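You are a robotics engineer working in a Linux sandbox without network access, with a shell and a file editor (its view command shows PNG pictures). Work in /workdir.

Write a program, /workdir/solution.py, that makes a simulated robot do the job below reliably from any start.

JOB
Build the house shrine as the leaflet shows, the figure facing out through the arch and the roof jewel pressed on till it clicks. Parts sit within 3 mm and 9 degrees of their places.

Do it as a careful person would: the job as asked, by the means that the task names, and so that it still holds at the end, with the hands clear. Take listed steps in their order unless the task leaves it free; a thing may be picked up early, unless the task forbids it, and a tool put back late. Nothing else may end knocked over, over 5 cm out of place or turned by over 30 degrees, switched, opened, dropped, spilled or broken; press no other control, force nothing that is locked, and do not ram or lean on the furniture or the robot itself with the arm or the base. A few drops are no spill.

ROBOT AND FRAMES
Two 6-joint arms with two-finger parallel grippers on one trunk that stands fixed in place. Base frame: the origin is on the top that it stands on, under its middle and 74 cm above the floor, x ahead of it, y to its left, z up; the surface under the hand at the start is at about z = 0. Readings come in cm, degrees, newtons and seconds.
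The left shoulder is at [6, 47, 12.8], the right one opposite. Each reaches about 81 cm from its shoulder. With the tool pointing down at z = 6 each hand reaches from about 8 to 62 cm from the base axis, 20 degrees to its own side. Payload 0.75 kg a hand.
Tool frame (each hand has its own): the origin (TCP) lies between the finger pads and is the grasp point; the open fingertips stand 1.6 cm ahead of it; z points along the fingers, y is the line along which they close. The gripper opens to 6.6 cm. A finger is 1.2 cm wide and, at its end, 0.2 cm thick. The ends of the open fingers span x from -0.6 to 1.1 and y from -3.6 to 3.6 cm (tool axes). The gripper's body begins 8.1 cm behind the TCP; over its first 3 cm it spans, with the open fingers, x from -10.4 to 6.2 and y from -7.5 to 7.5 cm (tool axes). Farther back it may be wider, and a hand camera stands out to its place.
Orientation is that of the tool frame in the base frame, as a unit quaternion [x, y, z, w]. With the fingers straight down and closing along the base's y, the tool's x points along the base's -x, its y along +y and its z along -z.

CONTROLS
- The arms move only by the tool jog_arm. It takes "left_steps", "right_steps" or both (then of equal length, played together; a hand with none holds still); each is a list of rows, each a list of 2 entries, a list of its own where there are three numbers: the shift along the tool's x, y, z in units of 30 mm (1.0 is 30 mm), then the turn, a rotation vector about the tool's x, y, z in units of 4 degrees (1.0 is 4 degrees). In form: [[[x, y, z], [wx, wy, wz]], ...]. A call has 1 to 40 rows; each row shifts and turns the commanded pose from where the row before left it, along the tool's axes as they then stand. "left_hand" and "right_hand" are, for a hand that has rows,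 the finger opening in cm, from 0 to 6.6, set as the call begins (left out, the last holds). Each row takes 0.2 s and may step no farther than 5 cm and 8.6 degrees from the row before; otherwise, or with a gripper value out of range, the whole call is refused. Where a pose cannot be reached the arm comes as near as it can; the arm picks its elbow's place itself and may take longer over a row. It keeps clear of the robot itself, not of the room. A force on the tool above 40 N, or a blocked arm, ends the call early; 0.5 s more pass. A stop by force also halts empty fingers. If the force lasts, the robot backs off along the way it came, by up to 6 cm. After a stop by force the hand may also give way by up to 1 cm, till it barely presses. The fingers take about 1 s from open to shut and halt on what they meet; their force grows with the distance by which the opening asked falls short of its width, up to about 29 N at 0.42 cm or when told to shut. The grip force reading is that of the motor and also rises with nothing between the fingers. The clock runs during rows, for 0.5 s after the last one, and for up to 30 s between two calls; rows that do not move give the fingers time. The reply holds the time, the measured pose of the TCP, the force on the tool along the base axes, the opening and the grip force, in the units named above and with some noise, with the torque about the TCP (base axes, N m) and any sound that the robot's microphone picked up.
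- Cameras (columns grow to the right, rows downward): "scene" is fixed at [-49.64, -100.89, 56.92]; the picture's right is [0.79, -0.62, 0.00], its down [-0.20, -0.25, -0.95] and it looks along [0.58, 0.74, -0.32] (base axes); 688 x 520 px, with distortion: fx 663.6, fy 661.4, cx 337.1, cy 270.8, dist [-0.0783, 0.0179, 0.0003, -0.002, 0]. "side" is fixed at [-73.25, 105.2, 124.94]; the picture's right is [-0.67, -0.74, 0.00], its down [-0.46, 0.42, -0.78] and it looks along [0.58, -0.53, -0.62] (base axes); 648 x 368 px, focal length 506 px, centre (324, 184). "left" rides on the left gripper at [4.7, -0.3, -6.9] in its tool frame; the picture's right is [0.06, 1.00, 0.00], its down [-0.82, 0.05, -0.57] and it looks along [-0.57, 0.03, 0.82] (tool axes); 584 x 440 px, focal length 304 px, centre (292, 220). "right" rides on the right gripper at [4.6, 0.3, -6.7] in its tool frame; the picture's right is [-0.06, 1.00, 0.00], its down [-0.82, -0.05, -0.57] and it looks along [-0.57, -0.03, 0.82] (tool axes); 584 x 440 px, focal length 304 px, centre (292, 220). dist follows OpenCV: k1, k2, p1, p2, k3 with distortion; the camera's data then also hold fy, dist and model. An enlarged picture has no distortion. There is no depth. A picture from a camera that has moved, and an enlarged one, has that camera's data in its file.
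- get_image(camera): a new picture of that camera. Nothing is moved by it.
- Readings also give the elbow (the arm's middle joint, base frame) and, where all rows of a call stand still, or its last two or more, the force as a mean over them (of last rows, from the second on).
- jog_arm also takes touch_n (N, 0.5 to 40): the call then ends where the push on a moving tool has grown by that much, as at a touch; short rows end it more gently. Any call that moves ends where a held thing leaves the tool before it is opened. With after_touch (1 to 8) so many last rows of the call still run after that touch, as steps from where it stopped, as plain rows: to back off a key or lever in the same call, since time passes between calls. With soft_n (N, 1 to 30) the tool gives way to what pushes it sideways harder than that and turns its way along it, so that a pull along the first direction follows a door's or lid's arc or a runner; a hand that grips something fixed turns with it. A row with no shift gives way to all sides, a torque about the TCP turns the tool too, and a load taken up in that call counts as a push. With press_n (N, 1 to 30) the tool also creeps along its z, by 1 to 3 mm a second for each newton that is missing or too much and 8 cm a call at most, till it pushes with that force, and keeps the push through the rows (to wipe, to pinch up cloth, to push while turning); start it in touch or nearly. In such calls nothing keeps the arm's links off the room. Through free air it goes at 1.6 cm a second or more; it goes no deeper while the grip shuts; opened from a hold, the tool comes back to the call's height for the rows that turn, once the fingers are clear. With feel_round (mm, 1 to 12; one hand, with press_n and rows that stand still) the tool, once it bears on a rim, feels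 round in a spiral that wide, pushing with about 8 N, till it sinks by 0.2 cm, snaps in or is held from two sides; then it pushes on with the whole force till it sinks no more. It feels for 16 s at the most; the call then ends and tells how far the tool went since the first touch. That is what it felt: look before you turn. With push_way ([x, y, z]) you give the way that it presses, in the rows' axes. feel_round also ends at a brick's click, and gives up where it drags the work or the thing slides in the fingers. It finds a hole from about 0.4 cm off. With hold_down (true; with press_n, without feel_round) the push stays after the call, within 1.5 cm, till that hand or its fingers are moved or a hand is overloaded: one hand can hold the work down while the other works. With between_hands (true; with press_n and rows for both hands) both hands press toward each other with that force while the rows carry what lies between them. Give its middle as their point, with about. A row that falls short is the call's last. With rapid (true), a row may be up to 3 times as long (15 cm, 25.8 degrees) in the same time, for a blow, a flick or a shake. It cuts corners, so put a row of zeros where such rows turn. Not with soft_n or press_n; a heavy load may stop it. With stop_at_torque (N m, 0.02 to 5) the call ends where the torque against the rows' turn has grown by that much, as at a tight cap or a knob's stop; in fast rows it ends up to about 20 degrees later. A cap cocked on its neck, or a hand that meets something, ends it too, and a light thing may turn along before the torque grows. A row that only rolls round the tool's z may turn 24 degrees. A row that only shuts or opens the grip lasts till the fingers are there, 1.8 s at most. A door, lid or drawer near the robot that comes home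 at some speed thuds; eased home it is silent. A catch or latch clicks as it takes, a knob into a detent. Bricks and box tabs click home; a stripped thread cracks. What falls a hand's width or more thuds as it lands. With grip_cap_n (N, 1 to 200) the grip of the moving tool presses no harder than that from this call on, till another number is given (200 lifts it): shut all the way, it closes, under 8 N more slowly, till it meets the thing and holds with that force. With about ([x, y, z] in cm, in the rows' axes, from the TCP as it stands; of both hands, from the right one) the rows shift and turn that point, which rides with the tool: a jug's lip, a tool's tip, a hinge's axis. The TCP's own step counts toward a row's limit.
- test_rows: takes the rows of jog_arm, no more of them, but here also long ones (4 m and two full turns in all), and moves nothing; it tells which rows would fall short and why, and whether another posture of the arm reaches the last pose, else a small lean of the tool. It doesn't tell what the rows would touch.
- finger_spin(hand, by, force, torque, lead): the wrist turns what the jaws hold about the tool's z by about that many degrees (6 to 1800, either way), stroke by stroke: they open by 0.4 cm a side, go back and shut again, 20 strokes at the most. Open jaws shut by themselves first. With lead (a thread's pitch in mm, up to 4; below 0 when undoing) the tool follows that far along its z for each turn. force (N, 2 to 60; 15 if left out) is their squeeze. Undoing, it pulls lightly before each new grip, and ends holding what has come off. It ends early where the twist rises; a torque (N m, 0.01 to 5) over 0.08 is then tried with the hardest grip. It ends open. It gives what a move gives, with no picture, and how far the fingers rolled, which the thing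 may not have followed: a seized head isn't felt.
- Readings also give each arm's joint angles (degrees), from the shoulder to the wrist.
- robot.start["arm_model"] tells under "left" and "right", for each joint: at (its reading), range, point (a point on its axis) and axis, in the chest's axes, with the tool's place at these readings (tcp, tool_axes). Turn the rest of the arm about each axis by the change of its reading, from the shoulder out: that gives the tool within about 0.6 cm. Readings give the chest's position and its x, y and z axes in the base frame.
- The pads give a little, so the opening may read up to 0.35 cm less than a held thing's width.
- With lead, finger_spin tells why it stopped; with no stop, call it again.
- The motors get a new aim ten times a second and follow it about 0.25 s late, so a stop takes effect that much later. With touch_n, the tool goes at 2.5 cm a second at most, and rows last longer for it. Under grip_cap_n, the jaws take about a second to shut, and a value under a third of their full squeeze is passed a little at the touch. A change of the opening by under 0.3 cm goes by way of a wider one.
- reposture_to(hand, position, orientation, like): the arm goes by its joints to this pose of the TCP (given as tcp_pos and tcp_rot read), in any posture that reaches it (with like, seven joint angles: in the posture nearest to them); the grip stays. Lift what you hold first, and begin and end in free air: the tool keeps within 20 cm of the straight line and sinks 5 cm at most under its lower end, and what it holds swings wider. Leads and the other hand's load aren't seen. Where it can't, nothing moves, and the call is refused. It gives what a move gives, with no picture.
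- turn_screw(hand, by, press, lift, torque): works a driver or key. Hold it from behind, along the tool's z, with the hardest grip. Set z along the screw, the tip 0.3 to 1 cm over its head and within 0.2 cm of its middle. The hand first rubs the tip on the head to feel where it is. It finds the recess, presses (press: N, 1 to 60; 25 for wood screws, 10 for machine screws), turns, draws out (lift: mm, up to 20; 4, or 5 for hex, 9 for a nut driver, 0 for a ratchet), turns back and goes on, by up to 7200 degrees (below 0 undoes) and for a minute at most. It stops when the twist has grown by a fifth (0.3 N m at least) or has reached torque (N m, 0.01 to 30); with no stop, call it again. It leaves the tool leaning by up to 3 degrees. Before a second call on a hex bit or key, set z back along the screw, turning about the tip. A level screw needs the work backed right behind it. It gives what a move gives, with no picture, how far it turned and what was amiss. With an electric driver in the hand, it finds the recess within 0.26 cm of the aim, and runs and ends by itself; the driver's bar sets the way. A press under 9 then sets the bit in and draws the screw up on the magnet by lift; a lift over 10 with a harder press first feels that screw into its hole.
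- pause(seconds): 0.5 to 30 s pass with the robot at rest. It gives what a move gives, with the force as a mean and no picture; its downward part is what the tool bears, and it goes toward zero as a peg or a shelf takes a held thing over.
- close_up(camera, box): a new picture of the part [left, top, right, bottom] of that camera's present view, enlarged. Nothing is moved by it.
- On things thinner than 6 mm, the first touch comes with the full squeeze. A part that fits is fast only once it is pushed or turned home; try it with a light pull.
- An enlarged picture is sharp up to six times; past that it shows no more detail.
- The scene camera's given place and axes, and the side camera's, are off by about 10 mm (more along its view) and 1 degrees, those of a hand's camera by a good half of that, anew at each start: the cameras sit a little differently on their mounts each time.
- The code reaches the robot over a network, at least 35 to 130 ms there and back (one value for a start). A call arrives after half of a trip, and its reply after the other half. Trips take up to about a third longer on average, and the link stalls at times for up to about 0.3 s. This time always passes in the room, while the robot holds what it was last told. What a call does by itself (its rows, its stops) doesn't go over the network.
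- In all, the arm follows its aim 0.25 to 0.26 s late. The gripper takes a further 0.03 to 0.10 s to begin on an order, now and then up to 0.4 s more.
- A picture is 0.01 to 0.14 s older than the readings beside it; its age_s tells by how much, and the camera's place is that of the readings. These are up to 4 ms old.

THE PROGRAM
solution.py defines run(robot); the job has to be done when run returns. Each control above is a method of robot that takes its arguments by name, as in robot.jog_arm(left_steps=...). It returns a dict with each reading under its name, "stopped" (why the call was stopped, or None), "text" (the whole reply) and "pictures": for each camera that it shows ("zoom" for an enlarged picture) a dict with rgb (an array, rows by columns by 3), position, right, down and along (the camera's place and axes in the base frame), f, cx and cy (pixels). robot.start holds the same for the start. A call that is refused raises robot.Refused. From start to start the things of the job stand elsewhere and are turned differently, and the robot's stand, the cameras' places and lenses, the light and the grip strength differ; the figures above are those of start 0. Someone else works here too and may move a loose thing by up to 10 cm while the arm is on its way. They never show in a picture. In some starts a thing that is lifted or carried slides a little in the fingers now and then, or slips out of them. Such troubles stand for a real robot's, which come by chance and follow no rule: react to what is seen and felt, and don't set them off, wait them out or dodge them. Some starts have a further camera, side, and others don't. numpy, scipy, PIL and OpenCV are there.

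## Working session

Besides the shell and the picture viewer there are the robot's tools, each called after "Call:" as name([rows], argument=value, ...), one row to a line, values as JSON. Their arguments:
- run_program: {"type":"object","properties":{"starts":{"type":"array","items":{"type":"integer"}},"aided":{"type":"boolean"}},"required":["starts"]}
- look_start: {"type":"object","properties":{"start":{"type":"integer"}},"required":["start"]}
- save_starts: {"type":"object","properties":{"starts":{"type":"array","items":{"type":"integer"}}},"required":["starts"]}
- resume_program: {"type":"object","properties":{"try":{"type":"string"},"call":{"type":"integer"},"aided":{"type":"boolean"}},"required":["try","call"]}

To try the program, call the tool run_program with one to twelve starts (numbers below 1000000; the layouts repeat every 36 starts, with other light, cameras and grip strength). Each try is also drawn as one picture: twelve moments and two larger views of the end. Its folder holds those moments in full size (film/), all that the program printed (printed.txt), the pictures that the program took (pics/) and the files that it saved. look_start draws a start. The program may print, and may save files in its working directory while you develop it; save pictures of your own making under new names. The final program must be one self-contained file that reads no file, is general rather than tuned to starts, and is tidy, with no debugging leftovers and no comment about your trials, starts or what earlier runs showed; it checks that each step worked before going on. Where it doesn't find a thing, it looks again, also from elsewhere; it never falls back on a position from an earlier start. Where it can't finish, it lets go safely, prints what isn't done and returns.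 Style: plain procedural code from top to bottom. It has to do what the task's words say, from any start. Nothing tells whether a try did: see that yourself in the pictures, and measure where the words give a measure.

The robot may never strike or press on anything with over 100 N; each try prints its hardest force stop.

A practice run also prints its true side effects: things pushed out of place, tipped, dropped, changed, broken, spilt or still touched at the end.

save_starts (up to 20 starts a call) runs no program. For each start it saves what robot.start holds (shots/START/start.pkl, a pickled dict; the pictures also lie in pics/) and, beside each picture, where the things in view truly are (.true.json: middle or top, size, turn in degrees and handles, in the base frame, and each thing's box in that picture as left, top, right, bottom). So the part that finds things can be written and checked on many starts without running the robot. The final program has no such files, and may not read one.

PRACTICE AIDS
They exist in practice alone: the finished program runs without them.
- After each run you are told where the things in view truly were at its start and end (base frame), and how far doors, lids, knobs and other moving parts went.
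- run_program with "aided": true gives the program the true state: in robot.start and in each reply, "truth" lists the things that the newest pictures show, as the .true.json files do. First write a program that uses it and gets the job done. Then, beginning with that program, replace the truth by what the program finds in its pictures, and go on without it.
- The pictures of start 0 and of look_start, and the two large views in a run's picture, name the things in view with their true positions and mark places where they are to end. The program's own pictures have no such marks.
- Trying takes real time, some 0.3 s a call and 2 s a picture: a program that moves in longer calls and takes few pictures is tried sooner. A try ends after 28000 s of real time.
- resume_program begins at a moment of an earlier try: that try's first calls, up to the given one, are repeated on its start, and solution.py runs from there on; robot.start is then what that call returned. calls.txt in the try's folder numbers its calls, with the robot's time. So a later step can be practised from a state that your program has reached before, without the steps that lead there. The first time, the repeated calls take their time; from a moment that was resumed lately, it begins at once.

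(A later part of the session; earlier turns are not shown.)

```bash
cd /workdir; cat runs/019_start16/trace.txt | cut -c1-220
```

```text
 100.3 #43 leaflet peak 0.55 [55.5  1. ] 100.3 20
 114.7 #47   examined leaflet [55.55  0.93  0.05] -0.6 2 share 0.78 suits 0.00
 114.7 #47 rack peak 0.49 [ 40. -30.] 114.7 22
 123.7 #51   examined rack [ 39.63 -30.32  -0.06] -3.4 2 share 0.79 suits 0.60
 123.7 #51 holder peak 0.62 [17.5 24.5] 123.7 24
 135.6 #55   examined holder [17.47 23.94  0.01] -70.7 2 share 0.89 suits 0.70
 135.6 #55 roof peak 0.27 [40. 40.] 135.6 26
 149.0 #59   examined roof [39.98 40.27  0.09] 5.8 2 share 0.80 suits 0.44
 149.0 #59 ceiling peak 1.07 [39.5 22. ] 149.0 28
 158.7 #63   examined ceiling [39.7  21.84  0.04] 2.8 2 share 0.98 suits 0.84
 158.7 #63 figure peak 0.46 [ 40. -48.] 158.7 30
 181.9 #69   examined figure [ 39.96 -47.91  -0.11] 164.3 3 share 0.79 suits 0.43
 181.9 #69 candlestick 1 peak 0.78 [ 32.  -44.5] 181.9 33
 212.0 #73   examined candlestick 1 [ 32.16 -44.57  -0.  ] -0.0 2 share 0.95 suits 0.70
 212.0 #73 candlestick 2 peak 0.67 [ 51. -38.] 212.0 35
 222.7 #77   examined candlestick 2 [ 51.42 -38.33  -0.07] 0.0 2 share 0.96 suits 0.65
 222.7 #77 bowl peak 0.61 [ 21.5 -28.5] 222.7 37
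 232.9 #81   examined bowl [ 21.36 -28.37   0.  ] 0.0 2 share 0.91 suits 0.46
 232.9 #81 lotus peak 0.77 [ 44.5 -12.5] 232.9 39
 245.5 #85   examined lotus [ 44.67 -12.58  -0.03] 14.1 2 share 0.89 suits 0.73
 245.5 #85 lid peak 0.75 [ 27.  -34.5] 245.5 41
 261.2 #89   examined lid [ 26.91 -34.62  -0.01] 0.0 2 share 0.91 suits 0.87
 261.2 #89 jewel peak 0.76 [41. -3.] 261.2 43
 272.8 #93   examined jewel [41.25 -3.11 -0.05] -0.0 2 share 0.97 suits 0.73
 272.8 #93 CHECKPOINT survey cpu 87
 272.8 #93 site [28.31 -7.06] -174 -> [22. -5.] -162 []
 303.0 #98   sight 1 base right True share 0.96 suits 0.88 [ 0.01  0.14 -0.03 -0.01  0.17  0.07]
 307.1 #100   settle 2 [-0.04  0.07  0.02 -1.27  0.84  0.03] bias [-0.31  0.46  1.91  0.12 -2.26  0.02] q [  59.   20.   96.    0.   62. -127.]
 309.6 #101   lower 1.60 -> 0.00: 0.01 [-0.16  0.02 -1.29  0.8  -0.03] [0.6, 0.6, 1.6]
 311.6 #102   grasped base right gap 0.97 33.0 tilt 1
 328.0 #110   examined base [22.06 -5.15  0.02] -163.3 2 share 0.97 suits 0.64
 328.0 #110 CHECKPOINT site cpu 105
 328.0 #110 ===== halo
 340.5 #113   sight 2 halo right True share 0.71 suits 0.74 [ 0.14 -0.08 -0.01  0.01 -0.02  0.05]
 346.7 #116   settle 3 [-0.09 -0.01 -0.06  0.01  0.93  0.03] bias [-0.18  0.45  1.05 -0.29 -1.28  0.16] q [ 13.   0. 110.  -1.  69.  17.]
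 349.3 #117   lower 1.60 -> 0.00: 0.05 [-0.03  0.05 -0.03  0.92  0.06] [-1.1, 0.0, 2.0]
 351.6 #118   grasped halo right gap 0.37 32.7 tilt 1
 375.0 #126   gauge 3 halo +++ share 0.65 suits 0.37 moved [ 0.1   0.12 -0.59  1.11 -0.52 -1.01] off [-0.31  0.08  2.77 -0.08  1.69 -0.97] sd [0.26 0.21 0.28]
 383.0 #129   settle 3 [-0.   -0.    0.08 -0.27  0.42 -0.02] bias [-0.42  0.42  0.8   0.27 -0.83  0.13] q [  65.   11.   94.   -0.   75. -133.]
 383.0 #131   gauge 4 halo ++ share 0.63 suits 0.49 moved [-0.34 -0.14 -0.18 -1.    1.07  1.96] off [ 0.36  0.03  1.14  0.5  -0.83  1.98] sd [0.81 0.43 0.45]
 400.4 #139   settle 8 [-0.04 -0.05 -0.04  0.27  0.03  0.11] bias [-0.52  0.37 -0.42  0.17  0.4   0.35] q [  65.   11.   94.   -1.   75. -131.]
 400.4 #141   gauge 5 halo ++ share 0.70 suits 0.51 moved [-0.51 -0.34 -0.28 -1.55  1.16  1.5 ] off [ 0.54  0.14  1.16  1.41 -1.6   1.4 ] sd [0.98 0.52 0.53]
 404.0 #142   settle 1 [-0.02 -0.03 -0.05  0.53 -0.37  0.09] bias [-0.52  0.37 -0.42  0.17  0.4   0.35] q [  64.   10.   94.   -1.   74. -130.]
 404.0 #144   gauge 6 halo ++ share 0.76 suits 0.57 moved [ 0.1   0.03  0.07  0.27 -0.45 -0.09] off [-0.13 -0.02  1.52  0.28  0.   -0.19] sd [0.49 0.28 0.41]
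 409.5 #145   lower 1.40 -> -0.10: 0.64 [-0.21 -0.23 -0.59  0.42  0.23] [-0.8, 1.7, 8.6]
 411.3 #146   lower -0.10 -> -0.40: 0.62 [-0.36 -0.42 -0.98  0.71  0.22] [0.9, 0.7, 11.8]
 416.8 #149   settle 2 [ 0.02 -0.05 -0.05 -0.16 -0.22  0.05] bias [-0.13  0.37  0.01 -0.15 -0.02  0.31] q [  64.   10.   95.   -0.   74. -130.]
 427.3 #153   gauge 7 halo +++ share 0.46 suits 0.37 moved [ 0.16  0.03  0.17  0.12 -0.67  0.25] off [-0.16 -0.04  1.62 -0.14  0.51  0.21] sd [0.57 0.3  0.3 ]
 439.6 #158   settle 5 [-0.01 -0.02 -0.06 -0.27  0.34  0.01] bias [-0.03  0.4   0.69  0.05 -0.56  0.09] q [  64.   10.   95.   -0.   73. -130.]
 439.6 #160   gauge 8 halo ++ share 0.70 suits 0.38 moved [ 0.42  0.11  0.05  0.65  0.01 -2.62] off [-0.44  0.    1.5  -0.77  0.58 -2.64] sd [0.33 0.28 0.32]
 448.5 #164   settle 4 [ 0.01 -0.03 -0.03 -0.4   0.15 -0.02] bias [-0.1   0.41  0.72 -0.02 -0.57  0.26] q [  64.   10.   96.   -0.   74. -132.]
 448.5 #166   gauge 9 halo ++ share 0.79 suits 0.41 moved [-0.02  0.01  0.01  0.14 -0.11  0.24] off [ 0.02 -0.05  1.44 -0.45  0.41  0.26] sd [0.27 0.24 0.27]
 454.0 #167   lower 1.40 -> -0.10: 0.23 [-0.11 -0.03 -0.59  0.47 -0.09] [-0.5, 0.5, 1.2]
 455.8 #168   lower -0.10 -> -0.40: -0.05 [-0.11 -0.05 -0.59  0.47  0.01] [-0.3, 0.6, 7.2]
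 455.8 #170   gauge 10 halo ++ share 0.72 suits 0.46 moved [-0.07 -0.16 -0.13 -1.08  1.22 -0.32] off [-0.01  0.12 -0.18  0.25 -0.86 -0.34] sd [0.46 0.48 0.34]
 461.9 #175   gauge 11 halo ++ share 0.69 suits 0.45 moved [ 0.01 -0.07 -0.15 -0.05  0.94 -0.63] off [ 0.01  0.07 -0.15 -0.22 -0.92 -0.63] sd [0.38 0.4  0.29]
 467.6 #176 CHECKPOINT halo cpu 126
 467.6 #176 ===== lotus
 480.0 #180   sight 12 lotus right True share 0.87 suits 0.75 [-0.06  0.08 -0.02  0.02  0.   -0.56]
 484.1 #182   settle 2 [ 0.   -0.06  0.21 -0.24  0.22 -0.05] bias [ 0.06  0.41  1.34 -0.23 -1.2   0.39] q [ 46.  43.  62. -10.  82. 124.]
 486.7 #183   lower 1.60 -> 0.00: 0.04 [-0.07 -0.01 -0.34  0.29 -0.03] [0.5, 0.4, 1.2]
 488.6 #184   grasped lotus right gap 4.27 32.7 tilt 12
 513.9 #192   gauge 13 lotus ++- share 0.87 suits 0.43 moved [-0.07 -0.04  0.   -0.57  0.73  2.77] off [-0.1  -0.68  3.26  0.91  0.13  2.91] sd [0.23 0.34 0.26]
 523.7 #195   settle 3 [ 0.01 -0.03  0.   -1.05  0.43 -0.17] bias [-0.24  0.46  1.29 -0.02 -1.75  0.13] q [ 70.  24.  89.  -7.  75. 149.]
 523.7 #197   gauge 14 lotus ++ share 0.43 suits 0.46 moved [-0.01 -0.31  0.2   0.15 -0.3  -0.04] off [ 0.09  0.26  1.5  -0.94  1.04  0.13] sd [0.28 0.37 0.25]
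 539.7 #202   gauge 15 lotus +++ share 0.76 suits 0.38 moved [-0.09 -0.05  0.17  0.01  0.07 -0.48] off [ 0.1  -0.01  1.47 -0.91  0.65 -0.32] sd [0.19 0.23 0.16]
 545.3 #203   lower 1.30 -> -0.10: 0.38 [-0.02 -0.07 -1.56  0.43  0.17] [-1.5, 0.2, 2.3]
 547.1 #204   lower -0.10 -> -0.40: 0.11 [-0.02 -0.08 -1.56  0.42  0.16] [-0.7, 0.6, 6.1]
 548.7 #205   lower -0.40 -> -0.61: 0.09 [-0.02 -0.1  -1.65  0.49  0.15] [-2.0, 0.9, 8.8]
 548.7 #207   gauge 16 lotus ++ share 0.88 suits 0.35 moved [ 0.   -0.05 -0.03 -0.61 -0.44 -0.4 ] off [-0.04 -0.04  0.06 -0.73  1.2  -0.54] sd [0.18 0.26 0.2 ]
 555.1 #212   gauge 17 lotus ++ share 0.89 suits 0.46 moved [-0.01  0.03  0.03 -0.2   0.13 -1.47] off [-0.   -0.03  0.03  0.15 -0.18 -1.47] sd [0.2  0.27 0.22]
 559.7 #213 CHECKPOINT lotus cpu 148
 559.7 #213 ===== figure
 571.5 #217   sight 18 figure right True share 0.79 suits 0.34 [ 0.11  0.04 -0.03  0.08  0.02  1.11]
 575.5 #219   settle 2 [ 0.04  0.04  0.01 -0.38 -0.1   0.17] bias [ 0.03  0.41  0.45  0.11 -0.48 -0.16] q [ -2.   5. 116.   1.  59. -77.]
 578.0 #220   lower 1.60 -> 0.00: -0.07 [-0.01  0.05 -0.44 -0.1   0.09] [0.3, -0.3, 0.9]
 580.0 #221   grasped figure right gap 2.93 33.1 tilt 1
 600.9 #228   gauge 19 figure ++- share 0.79 suits 0.44 moved [-0.16  0.07 -0.02 -0.35  0.09 -1.99] off [-0.1  -0.7   2.81  1.69  0.51 -2.01] sd [0.23 0.21 0.23]
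 612.0 #231   settle 3 [ 0.03  0.01  0.07  0.65 -0.11 -0.14] bias [-0.44  0.37 -0.04  0.01 -0.06 -0.54] q [ 67.  17.  91.  -0.  72. -41.]
 612.0 #233   gauge 20 figure FAILED [np.True_, np.False_]
 625.1 #238   gauge 21 figure +++ share 0.48 suits 0.34 moved [-0.08 -0.13 -0.15 -2.76 -0.79  2.25] off [ 0.16  0.11  1.08  3.47 -0.32  2.4 ] sd [0.21 0.24 0.22]
 631.5 #240   settle 2 [-0.01  0.03  0.2   0.86 -0.33 -0.02] bias [-0.44  0.35 -0.47  0.2   0.4  -0.43] q [ 66.  16.  93.   2.  70. -41.]
 631.5 #242   gauge 22 figure ++ share 0.64 suits 0.45 moved [ 0.09 -0.09 -0.15  0.97  0.39 -0.06] off [-0.06  0.16  0.95 -0.32 -0.66 -0.04] sd [0.22 0.34 0.24]
 645.7 #248   settle 6 [-0.   -0.   -0.03  0.32 -0.3   0.33] bias [-0.5   0.34  0.11  0.15 -0.3  -0.33] q [ 66.  16.  92.   1.  71. -40.]
 645.7 #250   gauge 23 figure ++ share 0.79 suits 0.47 moved [ 0.02 -0.04 -0.08  0.58  0.22 -0.13] off [-0.02  0.05  1.24 -0.4  -0.42 -0.44] sd [0.19 0.27 0.21]
 651.1 #251   lower 1.30 -> -0.10: 0.07 [-0.06  0.   -0.29 -0.37  0.55] [1.0, 1.4, 2.0]
 651.1 #253   gauge 24 figure ++ share 0.79 suits 0.40 moved [-0.01 -0.    0.03 -0.1   0.2  -0.19] off [-0.04  0.03  0.1  -0.35 -0.49 -0.74] sd [0.21 0.29 0.21]
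 657.8 #258   gauge 25 figure ++ share 0.65 suits 0.52 moved [ 0.   -0.02 -0.09  0.05  0.17 -0.57] off [ 0.01  0.02 -0.08 -0.1  -0.15 -0.56] sd [0.22 0.37 0.25]
 666.8 #259 CHECKPOINT figure cpu 172
 666.8 #259 ===== post 1
 675.7 #263   sight 26 post 1 left True share 0.85 suits 0.65 [-0.09  0.   -0.   -0.    0.2  -0.34]
 678.2 #264   settle 1 [-0.06 -0.04 -0.15  0.4   0.78  0.08] bias [-0.18 -0.4   0.5   0.2  -0.35 -0.25] q [ 40. -62. 153.  21.  58. -38.]
 680.8 #265   lower 1.60 -> 0.00: 0.24 [-0.12  0.03  0.66  1.21  0.16] [-0.4, 1.0, 2.0]
 682.4 #266   lower 0.00 -> -0.24: 0.05 [-0.1   0.05  0.66  1.21  0.17] [-0.7, 0.9, 1.9]
 684.3 #267   grasped post 1 left gap 1.7 33.7 tilt 37
 702.2 #274   gauge 27 post 1 -++ share 0.90 suits 0.64 moved [-0.15  0.22  0.19  1.02  0.86  0.02] off [-1.37 -0.07  2.88 -2.03 -0.39  0.69] sd [0.26 0.3  0.32]
 712.5 #278   settle 4 [-0.01  0.   -0.16 -1.52 -0.74  0.01] bias [-0.13  0.29 -2.93  0.02  3.46  0.26] q [68. 32. 65.  4. 48. -7.]
 712.5 #280   gauge 28 post 1 ++ share 0.77 suits 0.48 moved [ 0.14 -0.21  0.02 -0.87 -0.5  -0.65] off [-0.08  0.25  1.58 -0.7  -0.04 -0.66] sd [0.76 0.38 0.5 ]
 726.1 #286   settle 6 [-0.02  0.03  0.01 -1.05 -0.26  0.07] bias [-0.05  0.25 -1.58  0.07  2.15  0.12] q [68. 32. 65.  3. 48. -6.]
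 726.1 #288   gauge 29 post 1 ++ share 0.80 suits 0.59 moved [ 0.19 -0.05  0.1   0.06  0.1  -0.44] off [-0.18  0.13  1.49 -1.17 -0.02 -0.51] sd [0.54 0.33 0.42]
 733.9 #291   settle 3 [ 0.01  0.01 -0.17 -1.27 -0.78  0.12] bias [-0.06  0.2  -2.46  0.09  2.94  0.19] q [68. 32. 65.  3. 49. -6.]
 733.9 #293   gauge 30 post 1 ++ share 0.82 suits 0.62 moved [-0.01 -0.04  0.01 -0.17 -0.07  0.11] off [ 0.03  0.04  1.58 -1.26 -0.36 -0.01] sd [0.54 0.33 0.42]
 740.2 #294   lower 1.40 -> -0.10: 0.99 [-0.13  0.3  -0.35 -0.37 -0.04] [-0.5, 0.7, 2.0]
 742.0 #295   lower -0.10 -> -0.40: 0.88 [-0.19  0.34 -0.32 -0.25  0.03] [0.9, -0.7, 0.8]
 743.5 #296   lower -0.40 -> -0.70: 0.68 [-0.2   0.32 -0.22 -0.19 -0.07] [-0.1, -0.1, 1.5]
 745.3 #297   lower -0.70 -> -1.00: 0.45 [-0.21  0.34 -0.22 -0.19 -0.06] [-0.2, 0.1, 0.8]
 747.0 #298   lower -1.00 -> -1.30: 0.18 [-0.24  0.38 -0.15 -0.1  -0.07] [0.4, 0.5, 5.4]
 747.0 #300   gauge 31 post 1 ++ share 0.81 suits 0.60 moved [-0.09  0.32 -0.01  1.53  0.23 -0.19] off [-0.13  0.1   0.17 -1.71  0.16 -0.12] sd [0.53 0.32 0.42]
 753.5 #305   gauge 32 post 1 -+ share 0.88 suits 0.60 moved [-0.16  0.06 -0.04  0.14  0.41  0.39] off [ 0.14 -0.1  -0.04 -0.25 -0.35  0.39] sd [0.88 0.4  0.82]
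 760.9 #306 CHECKPOINT post 1 cpu 188
 760.9 #306 ===== post 2
 766.0 #309   sight 33 post 2 left True share 0.84 suits 0.68 [ 0.04 -0.01 -0.01  0.05  0.18 -0.38]
 768.2 #310   settle 1 [-0.07 -0.07 -0.16  0.89  0.4  -0.38] bias [-0.18  0.4   0.5   0.2  -0.35 -0.25] q [ 52. -48. 149.  17.  45. -27.]
 770.7 #311   lower 1.60 -> 0.00: 0.20 [-0.08 -0.07  0.97  0.33 -0.41] [-0.4, 0.7, 2.5]
 772.3 #312   lower 0.00 -> -0.20: 0.01 [-0.09 -0.04  0.87  0.37 -0.48] [-0.3, 0.7, 2.5]
 774.3 #313   grasped post 2 left gap 1.68 32.9 tilt 37
 796.1 #320   gauge 34 post 2 +++ share 0.69 suits 0.46 moved [-0.01  0.34 -0.09  1.2   0.56 -0.81] off [ 0.43 -0.06  2.71 -1.98  0.37 -0.47] sd [0.36 0.25 0.37]
 808.9 #325   settle 5 [-0.01  0.01  0.   -0.66 -0.19 -0.17] bias [ 0.06  0.35 -0.75 -0.08  0.84  0.09] q [78. 31. 67. -5. 46.  9.]
 808.9 #327   gauge 35 post 2 ++ share 0.78 suits 0.61 moved [-0.46  0.42  0.13  2.1   1.66 -0.03] off [ 0.31 -0.53  1.53 -3.18 -0.98  0.13] sd [0.67 0.28 0.37]
 822.9 #333   settle 6 [ 0.04 -0.    0.13 -1.21 -0.25 -0.15] bias [ 0.11  0.27 -1.61  0.07  1.74 -0.07] q [79. 30. 70. -8. 43. 10.]
 822.9 #335   gauge 36 post 2 ++ share 0.91 suits 0.61 moved [-0.17  0.41  0.11  1.88  0.71 -0.09] off [ 0.08 -0.46  1.38 -3.23 -0.03  0.05] sd [0.59 0.28 0.37]
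 831.0 #338   settle 3 [-0.02  0.02  0.08 -1.6  -0.04  0.29] bias [ 0.13  0.2  -2.43  0.27  2.69 -0.75] q [79. 29. 71. -8. 40. 10.]
 831.0 #340   gauge 37 post 2 ++ share 0.90 suits 0.62 moved [ 0.03 -0.04 -0.01 -0.2  -0.33 -0.03] off [-0.03  0.08  1.32 -1.26  0.68 -0.32] sd [0.62 0.28 0.38]
 837.3 #341   lower 1.40 -> -0.10: 1.17 [-0.18  0.32 -0.55  0.01 -0.03] [-0.4, -0.3, 4.1]
 839.0 #342   lower -0.10 -> -0.40: 1.19 [-0.29  0.57  0.02  0.42 -0.21] [0.7, -2.9, 7.8]
 852.2 #349   settle 6 [-0.04 -0.01 -0.05 -0.81 -0.48 -0.32] bias [ 0.    0.16 -1.68  0.23  1.51  0.06] q [79. 29. 72. -8. 39. 11.]
 860.2 #353   gauge 38 post 2 +++ share 0.84 suits 0.48 moved [ 0.12  0.21 -0.1   1.03 -0.19 -0.01] off [-0.21 -0.16  1.35 -1.84  0.26  0.31] sd [0.26 0.23 0.23]
 869.7 #356   settle 3 [-0.02  0.04 -0.09 -0.8  -0.31  0.12] bias [-0.03  0.12 -2.1   0.36  1.93 -0.19] q [78. 28. 74. -7. 37. 10.]
 869.7 #358   gauge 39 post 2 ++ share 0.87 suits 0.64 moved [-0.01 -0.06  0.03  0.09  0.04  0.58] off [ 0.01  0.1   1.53 -0.95 -0.08  0.46] sd [0.29 0.48 0.28]
 885.6 #365   settle 7 [-0.04 -0.04 -0.1  -0.79 -0.18 -0.07] bias [-0.06  0.06 -1.82  0.1   1.66  0.03] q [78. 28. 74. -7. 37. 10.]
 885.6 #367   gauge 40 post 2 ++ share 0.87 suits 0.65 moved [ 0.04 -0.01 -0.01  0.    0.01  0.13] off [-0.09 -0.01  1.49 -0.82  0.05  0.2 ] sd [0.28 0.51 0.27]
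 892.5 #368   lower 1.40 -> -0.10: 1.12 [-0.17  0.38  0.39 -0.   -0.08] [0.0, -2.3, 4.8]
 894.3 #369   lower -0.10 -> -0.40: 1.12 [-0.2   0.54  0.76 -0.02 -0.22] [0.3, -2.6, 7.5]
 899.6 #372   settle 2 [-0.01 -0.01 -0.21 -0.52 -0.34 -0.05] bias [-0.13  0.06 -0.91  0.1   1.09  0.08] q [78. 27. 75. -7. 37.  9.]
 907.4 #376   gauge 41 post 2 +++ share 0.77 suits 0.45 moved [-0.01  0.5  -0.08  1.52  0.22 -0.35] off [-0.15 -0.49  1.52 -2.11  0.05 -0.3 ] sd [0.27 0.24 0.24]
 915.7 #378   settle 2 [-0.01  0.05 -0.1  -0.58  0.   -0.13] bias [-0.1   0.05 -0.68  0.13  0.86  0.13] q [79. 27. 76. -9. 34. 11.]
 915.7 #380   gauge 42 post 2 ++ share 0.91 suits 0.65 moved [-0.12  0.02  0.08  0.14  0.34  0.21] off [ 0.12 -0.01  1.58 -0.78 -0.12  0.33] sd [0.58 0.24 0.33]
 922.6 #382   settle 2 [-0.01  0.01  0.2  -0.25 -0.25  0.12] bias [-0.17  0.05 -0.11  0.04  0.17  0.16] q [78. 27. 77. -8. 32. 10.]
 922.6 #384   gauge 43 post 2 ++ share 0.93 suits 0.66 moved [ 0.05 -0.01  0.03 -0.05 -0.36  0.12] off [-0.05  0.03  1.23 -0.16  0.16  0.  ] sd [0.55 0.24 0.31]
 929.1 #385   lower 1.40 -> -0.10: 1.16 [-0.16  0.4   1.04  0.12  0.08] [0.5, -3.1, 7.0]
 930.9 #386   lower -0.10 -> -0.40: 1.15 [-0.18  0.55  1.55  0.19  0.1 ] [0.5, -4.0, 9.1]
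 936.1 #389   settle 2 [ 0.03 -0.03 -0.17  0.03 -0.25 -0.12] bias [-0.16  0.06  0.59 -0.04 -0.4   0.07] q [78. 26. 77. -7. 32. 10.]
 943.1 #393   gauge 44 post 2 +++ share 0.74 suits 0.42 moved [ 0.16  0.47 -0.04  2.16  0.74 -0.02] off [-0.27 -0.43  1.53 -2.32 -0.33  0.11] sd [0.24 0.22 0.26]
 954.0 #397   settle 4 [-0.   -0.03 -0.04  0.32 -0.12 -0.04] bias [-0.13  0.09  1.03 -0.13 -1.13  0.17] q [ 79.  25.  81. -10.  28.  13.]
 954.0 #399   gauge 45 post 2 ++ share 0.86 suits 0.63 moved [-0.01 -0.18 -0.04 -0.33 -0.36  0.12] off [0.05 0.14 1.4  0.69 0.04 0.15] sd [0.24 0.73 0.24]
 968.4 #405   settle 6 [ 0.01  0.05 -0.09  0.65 -0.01  0.02] bias [-0.16  0.13  1.48 -0.2  -1.84  0.23] q [78. 25. 81. -9. 28. 12.]
 968.4 #407   gauge 46 post 2 ++ share 0.81 suits 0.66 moved [-0.08  0.11 -0.    0.23 -0.15  0.08] off [ 0.06 -0.08  1.49  0.44  0.02  0.05] sd [0.23 0.59 0.28]
 974.5 #408   lower 1.40 -> -0.10: 0.93 [-0.09  0.21  1.56  0.35 -0.04] [-0.2, 1.3, 2.5]
 976.2 #409   lower -0.10 -> -0.40: 0.72 [-0.06  0.24  1.76  0.2  -0.05] [0.7, -1.3, 1.2]
 977.8 #410   lower -0.40 -> -0.70: 0.30 [-0.06  0.2   1.65  0.21 -0.12] [0.8, -1.9, 2.7]
 979.5 #411   lower -0.70 -> -1.00: 0.09 [-0.06  0.27  1.64  0.27  0.03] [-0.5, -0.5, 4.4]
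 979.5 #413   gauge 47 post 2 ++ share 0.92 suits 0.60 moved [-0.04  0.12  0.    0.32  0.22  0.25] off [ 0.03  0.15  0.12  1.28 -0.33  0.22] sd [0.24 0.7  0.22]
 986.3 #418   gauge 48 post 2 ++ share 0.88 suits 0.60 moved [ 0.03  0.03  0.04  0.47  0.1  -0.03] off [-0.03 -0.02  0.04 -0.48  0.04 -0.03] sd [0.23 0.62 0.32]
 992.4 #419 CHECKPOINT post 2 cpu 233
 992.4 #419 ===== post 3
 997.1 #422   sight 49 post 3 left True share 0.80 suits 0.72 [ 0.02  0.08 -0.    0.07  0.01  0.05]
1001.2 #424   settle 2 [ 0.04 -0.04  0.07  1.75  0.63  0.34] bias [ 0.16  0.46  1.6   0.1  -2.25 -0.06] q [ 62. -22. 128.   3.  60. -11.]
1003.8 #425   lower 1.60 -> 0.00: -0.01 [-0.03  0.    1.83  0.68  0.14] [0.1, 1.1, 1.4]
1005.8 #426   grasped post 3 left gap 1.69 33.4 tilt 14
1025.2 #433   gauge 50 post 3 +++ share 0.87 suits 0.51 moved [-0.11  0.41  0.18  1.97  0.08 -0.13] off [-0.45 -1.23  3.46 -1.91  0.52 -0.34] sd [0.22 0.22 0.28]
1034.8 #436   settle 3 [-0.   -0.02 -0.05 -0.29 -0.26 -0.44] bias [-0.28  0.39  0.73  0.27 -0.25  0.18] q [67. 27. 67.  2. 72. -6.]
1034.8 #438   gauge 51 post 3 ++ share 0.87 suits 0.45 moved [-0.09 -0.1   0.02 -0.21  0.26  0.52] off [ 0.11  0.05  1.47 -0.22 -0.48  0.96] sd [0.25 0.26 0.27]
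1050.9 #445   settle 7 [ 0.02  0.03  0.   -0.31 -0.24  0.15] bias [-0.3   0.37  0.31  0.29  0.04 -0.12] q [67. 27. 67.  2. 72. -7.]
1050.9 #447   gauge 52 post 3 ++ share 0.90 suits 0.42 moved [ 0.01 -0.    0.    0.02  0.15 -0.14] off [ 0.03  0.03  1.4  -0.43 -0.27 -0.29] sd [0.25 0.25 0.27]
1057.3 #448   lower 1.40 -> -0.10: 0.04 [-0.05  0.07 -0.1  -0.19 -0.24] [0.1, 0.7, 7.7]
1057.3 #450   gauge 53 post 3 ++ share 0.86 suits 0.55 moved [-0.02  0.07 -0.02  0.11 -0.07  0.2 ] off [-0.03  0.02  0.03 -0.23 -0.05  0.44] sd [0.29 0.3  0.26]
1064.8 #455   gauge 54 post 3 ++ share 0.75 suits 0.64 moved [-0.03  0.04 -0.04  0.07 -0.01  0.54] off [ 0.02 -0.05 -0.04 -0.07  0.03  0.54] sd [0.33 0.3  0.31]
1071.7 #456 CHECKPOINT post 3 cpu 248
1071.7 #456 ===== post 4
1075.7 #459   sight 55 post 4 left True share 0.71 suits 0.73 [-0.06  0.08  0.01 -0.01  0.11 -0.22]
1079.7 #461   settle 2 [-0.03 -0.05  0.04  0.39  0.28  0.07] bias [-0.2   0.42  0.64  0.14 -0.92 -0.35] q [ 64. -11. 118.   2.  61.  -9.]
1082.2 #462   lower 1.60 -> 0.00: -0.06 [-0.06 -0.02  0.46  0.35 -0.03] [-0.3, -0.4, 1.9]
1084.2 #463   grasped post 4 left gap 1.73 32.2 tilt 13
1099.0 #470   gauge 56 post 4 +++ share 0.93 suits 0.52 moved [-0.01  0.09  0.12  0.39 -0.35 -1.04] off [ 0.29 -0.91  3.35 -0.35  0.56 -0.72] sd [0.2  0.22 0.31]
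1108.7 #473   settle 3 [-0.02 -0.04  0.05 -0.1   0.1   0.06] bias [-0.12  0.4   0.78 -0.07 -0.44  0.27] q [78. 27. 66. -1. 74.  6.]
1108.7 #475   gauge 57 post 4 ++ share 0.93 suits 0.50 moved [-0.07 -0.01  0.01  0.06  0.01  0.21] off [ 0.04 -0.04  1.35 -0.13  0.14  0.16] sd [0.25 0.19 0.39]
1115.7 #476   lower 1.40 -> -0.10: -0.01 [ 0.   -0.06 -0.16  0.1  -0.11] [-1.1, -0.5, 6.8]
1115.7 #478   gauge 58 post 4 ++ share 0.94 suits 0.65 moved [ 0.02 -0.02 -0.   -0.11  0.06  0.06] off [-0.03 -0.03 -0.01 -0.04  0.05  0.17] sd [0.24 0.19 0.36]
1124.1 #483   gauge 59 post 4 ++ share 0.95 suits 0.71 moved [ 0.01  0.03 -0.01  0.02  0.12  0.07] off [-0.02 -0.02 -0.01 -0.05 -0.11  0.07] sd [0.24 0.18 0.38]
1133.6 #484 CHECKPOINT post 4 cpu 265
1133.6 #484 ===== plain
1141.3 #488   sight 60 plain right False share 0.48 suits 0.67 [ 0.04  0.07 -0.07 -0.15 -0.07 -0.05]
1156.7 #494 rack peak 0.40 [ 40. -30.] 1156.7 3
1166.6 #498   examined rack [ 39.65 -30.2   -0.06] -3.4 2 share 0.78 suits 0.63
1178.7 #501   sight 61 plain right False share 0.48 suits 0.67 [ 0.18 -0.07 -0.09 -0.13  0.03 -0.1 ]
1188.5 #505 rack peak 0.39 [ 40. -30.] 1188.5 2
1201.1 #509   examined rack [ 39.68 -30.34   0.03] -3.5 2 share 0.77 suits 0.64
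1211.3 #512   sight 62 plain right True share 0.53 suits 0.69 [ 0.07 -0.04 -0.07 -0.2   0.    0.03]
1215.4 #514   settle 2 [-0.02  0.03  0.05 -0.58  1.01 -0.1 ] bias [-0.13  0.43  1.01 -0.18 -1.48  0.65] q [ 23.  -5. 114.  -7.  60.  29.]
1218.0 #515   lower 1.60 -> 0.00: 0.12 [-0.04  0.04 -0.71  1.   -0.18] [1.0, 0.1, 1.6]
1219.9 #516   grasped plain right gap 0.38 33.1 tilt 13
1235.2 #523   gauge 63 plain +++ share 0.69 suits 0.49 moved [-0.51 -0.13 -0.04 -0.39  0.78  0.43] off [ 0.5   0.15 14.23  1.08 -0.05  0.82] sd [0.34 0.37 0.36]
1248.8 #528   settle 5 [-0.02  0.03  0.03  0.32  0.03 -0.08] bias [-0.46 -0.42 -0.11  0.25 -0.01 -0.27] q [ 67.   1.  82. -10.  89.  49.]
1248.8 #530   gauge 64 plain ++ share 0.67 suits 0.46 moved [ 0.23  0.18 -0.42  0.11 -2.05  0.95] off [-0.24 -0.06 11.94  0.8   1.93  1.39] sd [0.66 0.67 0.47]
1266.9 #538   settle 8 [-0.01  0.04 -0.08 -0.23  0.09  0.06] bias [-0.41 -0.39  0.58  0.26 -0.82 -0.  ] q [65.  2. 80. -8. 90. 49.]
1266.9 #540   gauge 65 plain ++ share 0.68 suits 0.48 moved [ 0.21  0.08 -0.41  0.19 -0.3  -0.47] off [-0.23  0.02 12.09 -0.28  0.5  -0.64] sd [0.62 0.7  0.48]
1275.6 #543   settle 3 [ 0.   -0.03  0.18 -0.3   0.06 -0.06] bias [-0.32 -0.38  0.68  0.23 -0.87  0.16] q [65.  2. 80. -8. 91. 49.]
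1275.6 #545   gauge 66 plain ++ share 0.72 suits 0.48 moved [ 0.06  0.1  -0.33  0.55 -0.26  0.04] off [-0.09 -0.11 11.91 -0.73  0.56 -0.02] sd [0.61 0.67 0.62]
1282.4 #546   lower 12.40 -> 10.90: 10.72 [ 0.    0.04 -0.32  0.05 -0.21] [1.1, 2.3, 1.8]
1285.9 #548   lower 8.80 -> 8.70: 8.68 [ 0.09  0.22  0.35  0.18 -0.13] [1.9, 2.4, 1.4]
1289.4 #550   lower 6.60 -> 6.50: 6.42 [ 0.18  0.2   0.29 -0.29 -0.05] [-0.9, 0.7, 0.4]
1292.9 #552   lower 4.40 -> 4.30: 4.25 [0.01 0.24 0.2  0.17 0.2 ] [-0.4, 0.2, 1.5]
1296.7 #554   lower 2.20 -> 2.10: 1.97 [ 0.1   0.16  0.11  0.05 -0.06] [0.9, 0.3, 1.0]
1300.2 #556   lower 0.00 -> -0.10: -0.18 [ 0.09  0.12 -0.16  0.11  0.05] [0.6, 0.6, 1.1]
1300.2 #558   gauge 67 plain ++ share 0.40 suits 0.31 moved [-0.05  0.02 -0.05  0.09  0.08 -0.27] off [ 0.17  0.06 -0.23 -0.23  0.1  -0.31] sd [1.52 3.84 0.4 ]
1314.6 #563   gauge 68 plain +++ share 0.47 suits 0.34 moved [-0.13  0.5   0.34  2.83 -0.49  1.32] off [ 0.05 -0.56  0.13 -2.68  1.45  2.24] sd [0.86 0.55 0.24]
1330.1 #567   settle 3 [-0.02 -0.    0.11  0.19 -0.01 -0.07] bias [-0.37 -0.38  0.69  0.22 -0.47 -0.  ] q [66.  5. 76. -9. 96. 50.]
1336.3 #571   gauge 69 plain +++ share 0.77 suits 0.51 moved [ 0.17 -0.68  0.14 -2.29  0.43 -2.29] off [ 0.03  0.75 12.43  2.25 -1.13 -2.6 ] sd [0.32 0.29 0.26]
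1352.0 #576   settle 5 [-0.02  0.01 -0.07  0.68 -0.02 -0.04] bias [-0.35 -0.42 -0.34  0.21  0.39 -0.06] q [66.  4. 77. -8. 93. 48.]
1352.0 #578   gauge 70 plain ++ share 0.80 suits 0.69 moved [ 0.09 -0.03 -0.08 -0.45 -0.34 -0.22] off [-0.1   0.11 12.4   1.17 -0.01 -0.5 ] sd [0.56 0.39 0.57]
1371.0 #586   settle 8 [ 0.03 -0.02 -0.    0.44 -0.26  0.06] bias [-0.35 -0.46 -0.25  0.33  0.33  0.14] q [65.  3. 78. -7. 93. 48.]
1371.0 #588   gauge 71 plain ++ share 0.81 suits 0.71 moved [ 0.07 -0.06 -0.07 -0.7  -0.81  0.11] off [-0.03  0.07 12.33  1.25  0.2  -0.1 ] sd [0.53 0.37 0.52]
1378.0 #589   lower 12.40 -> 10.90: 11.18 [ 0.07  0.02 -0.01 -0.34  0.25] [0.9, 3.4, 5.1]
1379.5 #590   lower 10.90 -> 10.62: 11.00 [ 0.04 -0.03 -0.14 -0.24  0.23] [1.5, 3.7, 4.8]
1383.0 #592   lower 8.80 -> 8.70: 8.44 [0.06 0.08 0.4  0.11 0.15] [1.2, 3.0, 0.4]
1386.6 #594   lower 6.60 -> 6.50: 6.35 [ 0.03  0.09  0.21 -0.05 -0.1 ] [1.3, 3.2, 1.4]
1390.1 #596   lower 4.40 -> 4.30: 4.28 [-0.09  0.06  0.04  0.16  0.01] [-0.3, 0.4, 0.7]
1393.8 #598   lower 2.20 -> 2.10: 2.05 [ 0.01  0.07  0.07  0.04 -0.23] [0.2, 0.5, 1.7]
1397.4 #600   lower 0.00 -> -0.10: 0.26 [-0.3  -0.15 -0.49  0.52 -0.13] [1.9, 1.2, 12.1]
1399.1 #601   lower -0.10 -> -0.40: 0.24 [-0.41 -0.27 -0.76  0.72 -0.16] [2.3, 1.2, 13.0]
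1399.1 #603   gauge 72 plain ++ share 0.28 suits 0.23 moved [ 0.02 -0.09  0.17 -0.29  0.13  0.98] off [-0.47 -0.04  0.4  -0.28  0.7   1.14] sd [1.69 0.72 0.56]
1415.8 #608   gauge 73 plain +++ share 0.30 suits 0.20 moved [ 0.84 -0.17 -0.3  -0.03 -0.83  0.1 ] off [-1.23  0.27 -0.07 -0.25  1.7   0.27] sd [0.49 0.52 0.48]
1433.3 #613   gauge 74 plain +++ share 0.31 suits 0.21 moved [-0.03 -0.03 -0.53  3.31  0.02 -7.32] off [-0.45 -0.03 -0.39 -3.53  1.84 -7.32] sd [0.79 2.77 0.47]
1433.3 #613 Traceback (most recent call last):
  File "solution.py", line 1950, in whole_job
    seat_part(name)
    ~~~~~~~~~^^^^^^
  File "solution.py", line 1770, in seat_part
    measure_held(h, 0)
    ~~~~~~~~~~~~^^^^^^
  File "solution.py", line 1720, in measure_held
    raise Trouble('the %s is not seen at the shrine' % name)
<run_path>.Trouble: the plain is not seen at the shrine
```

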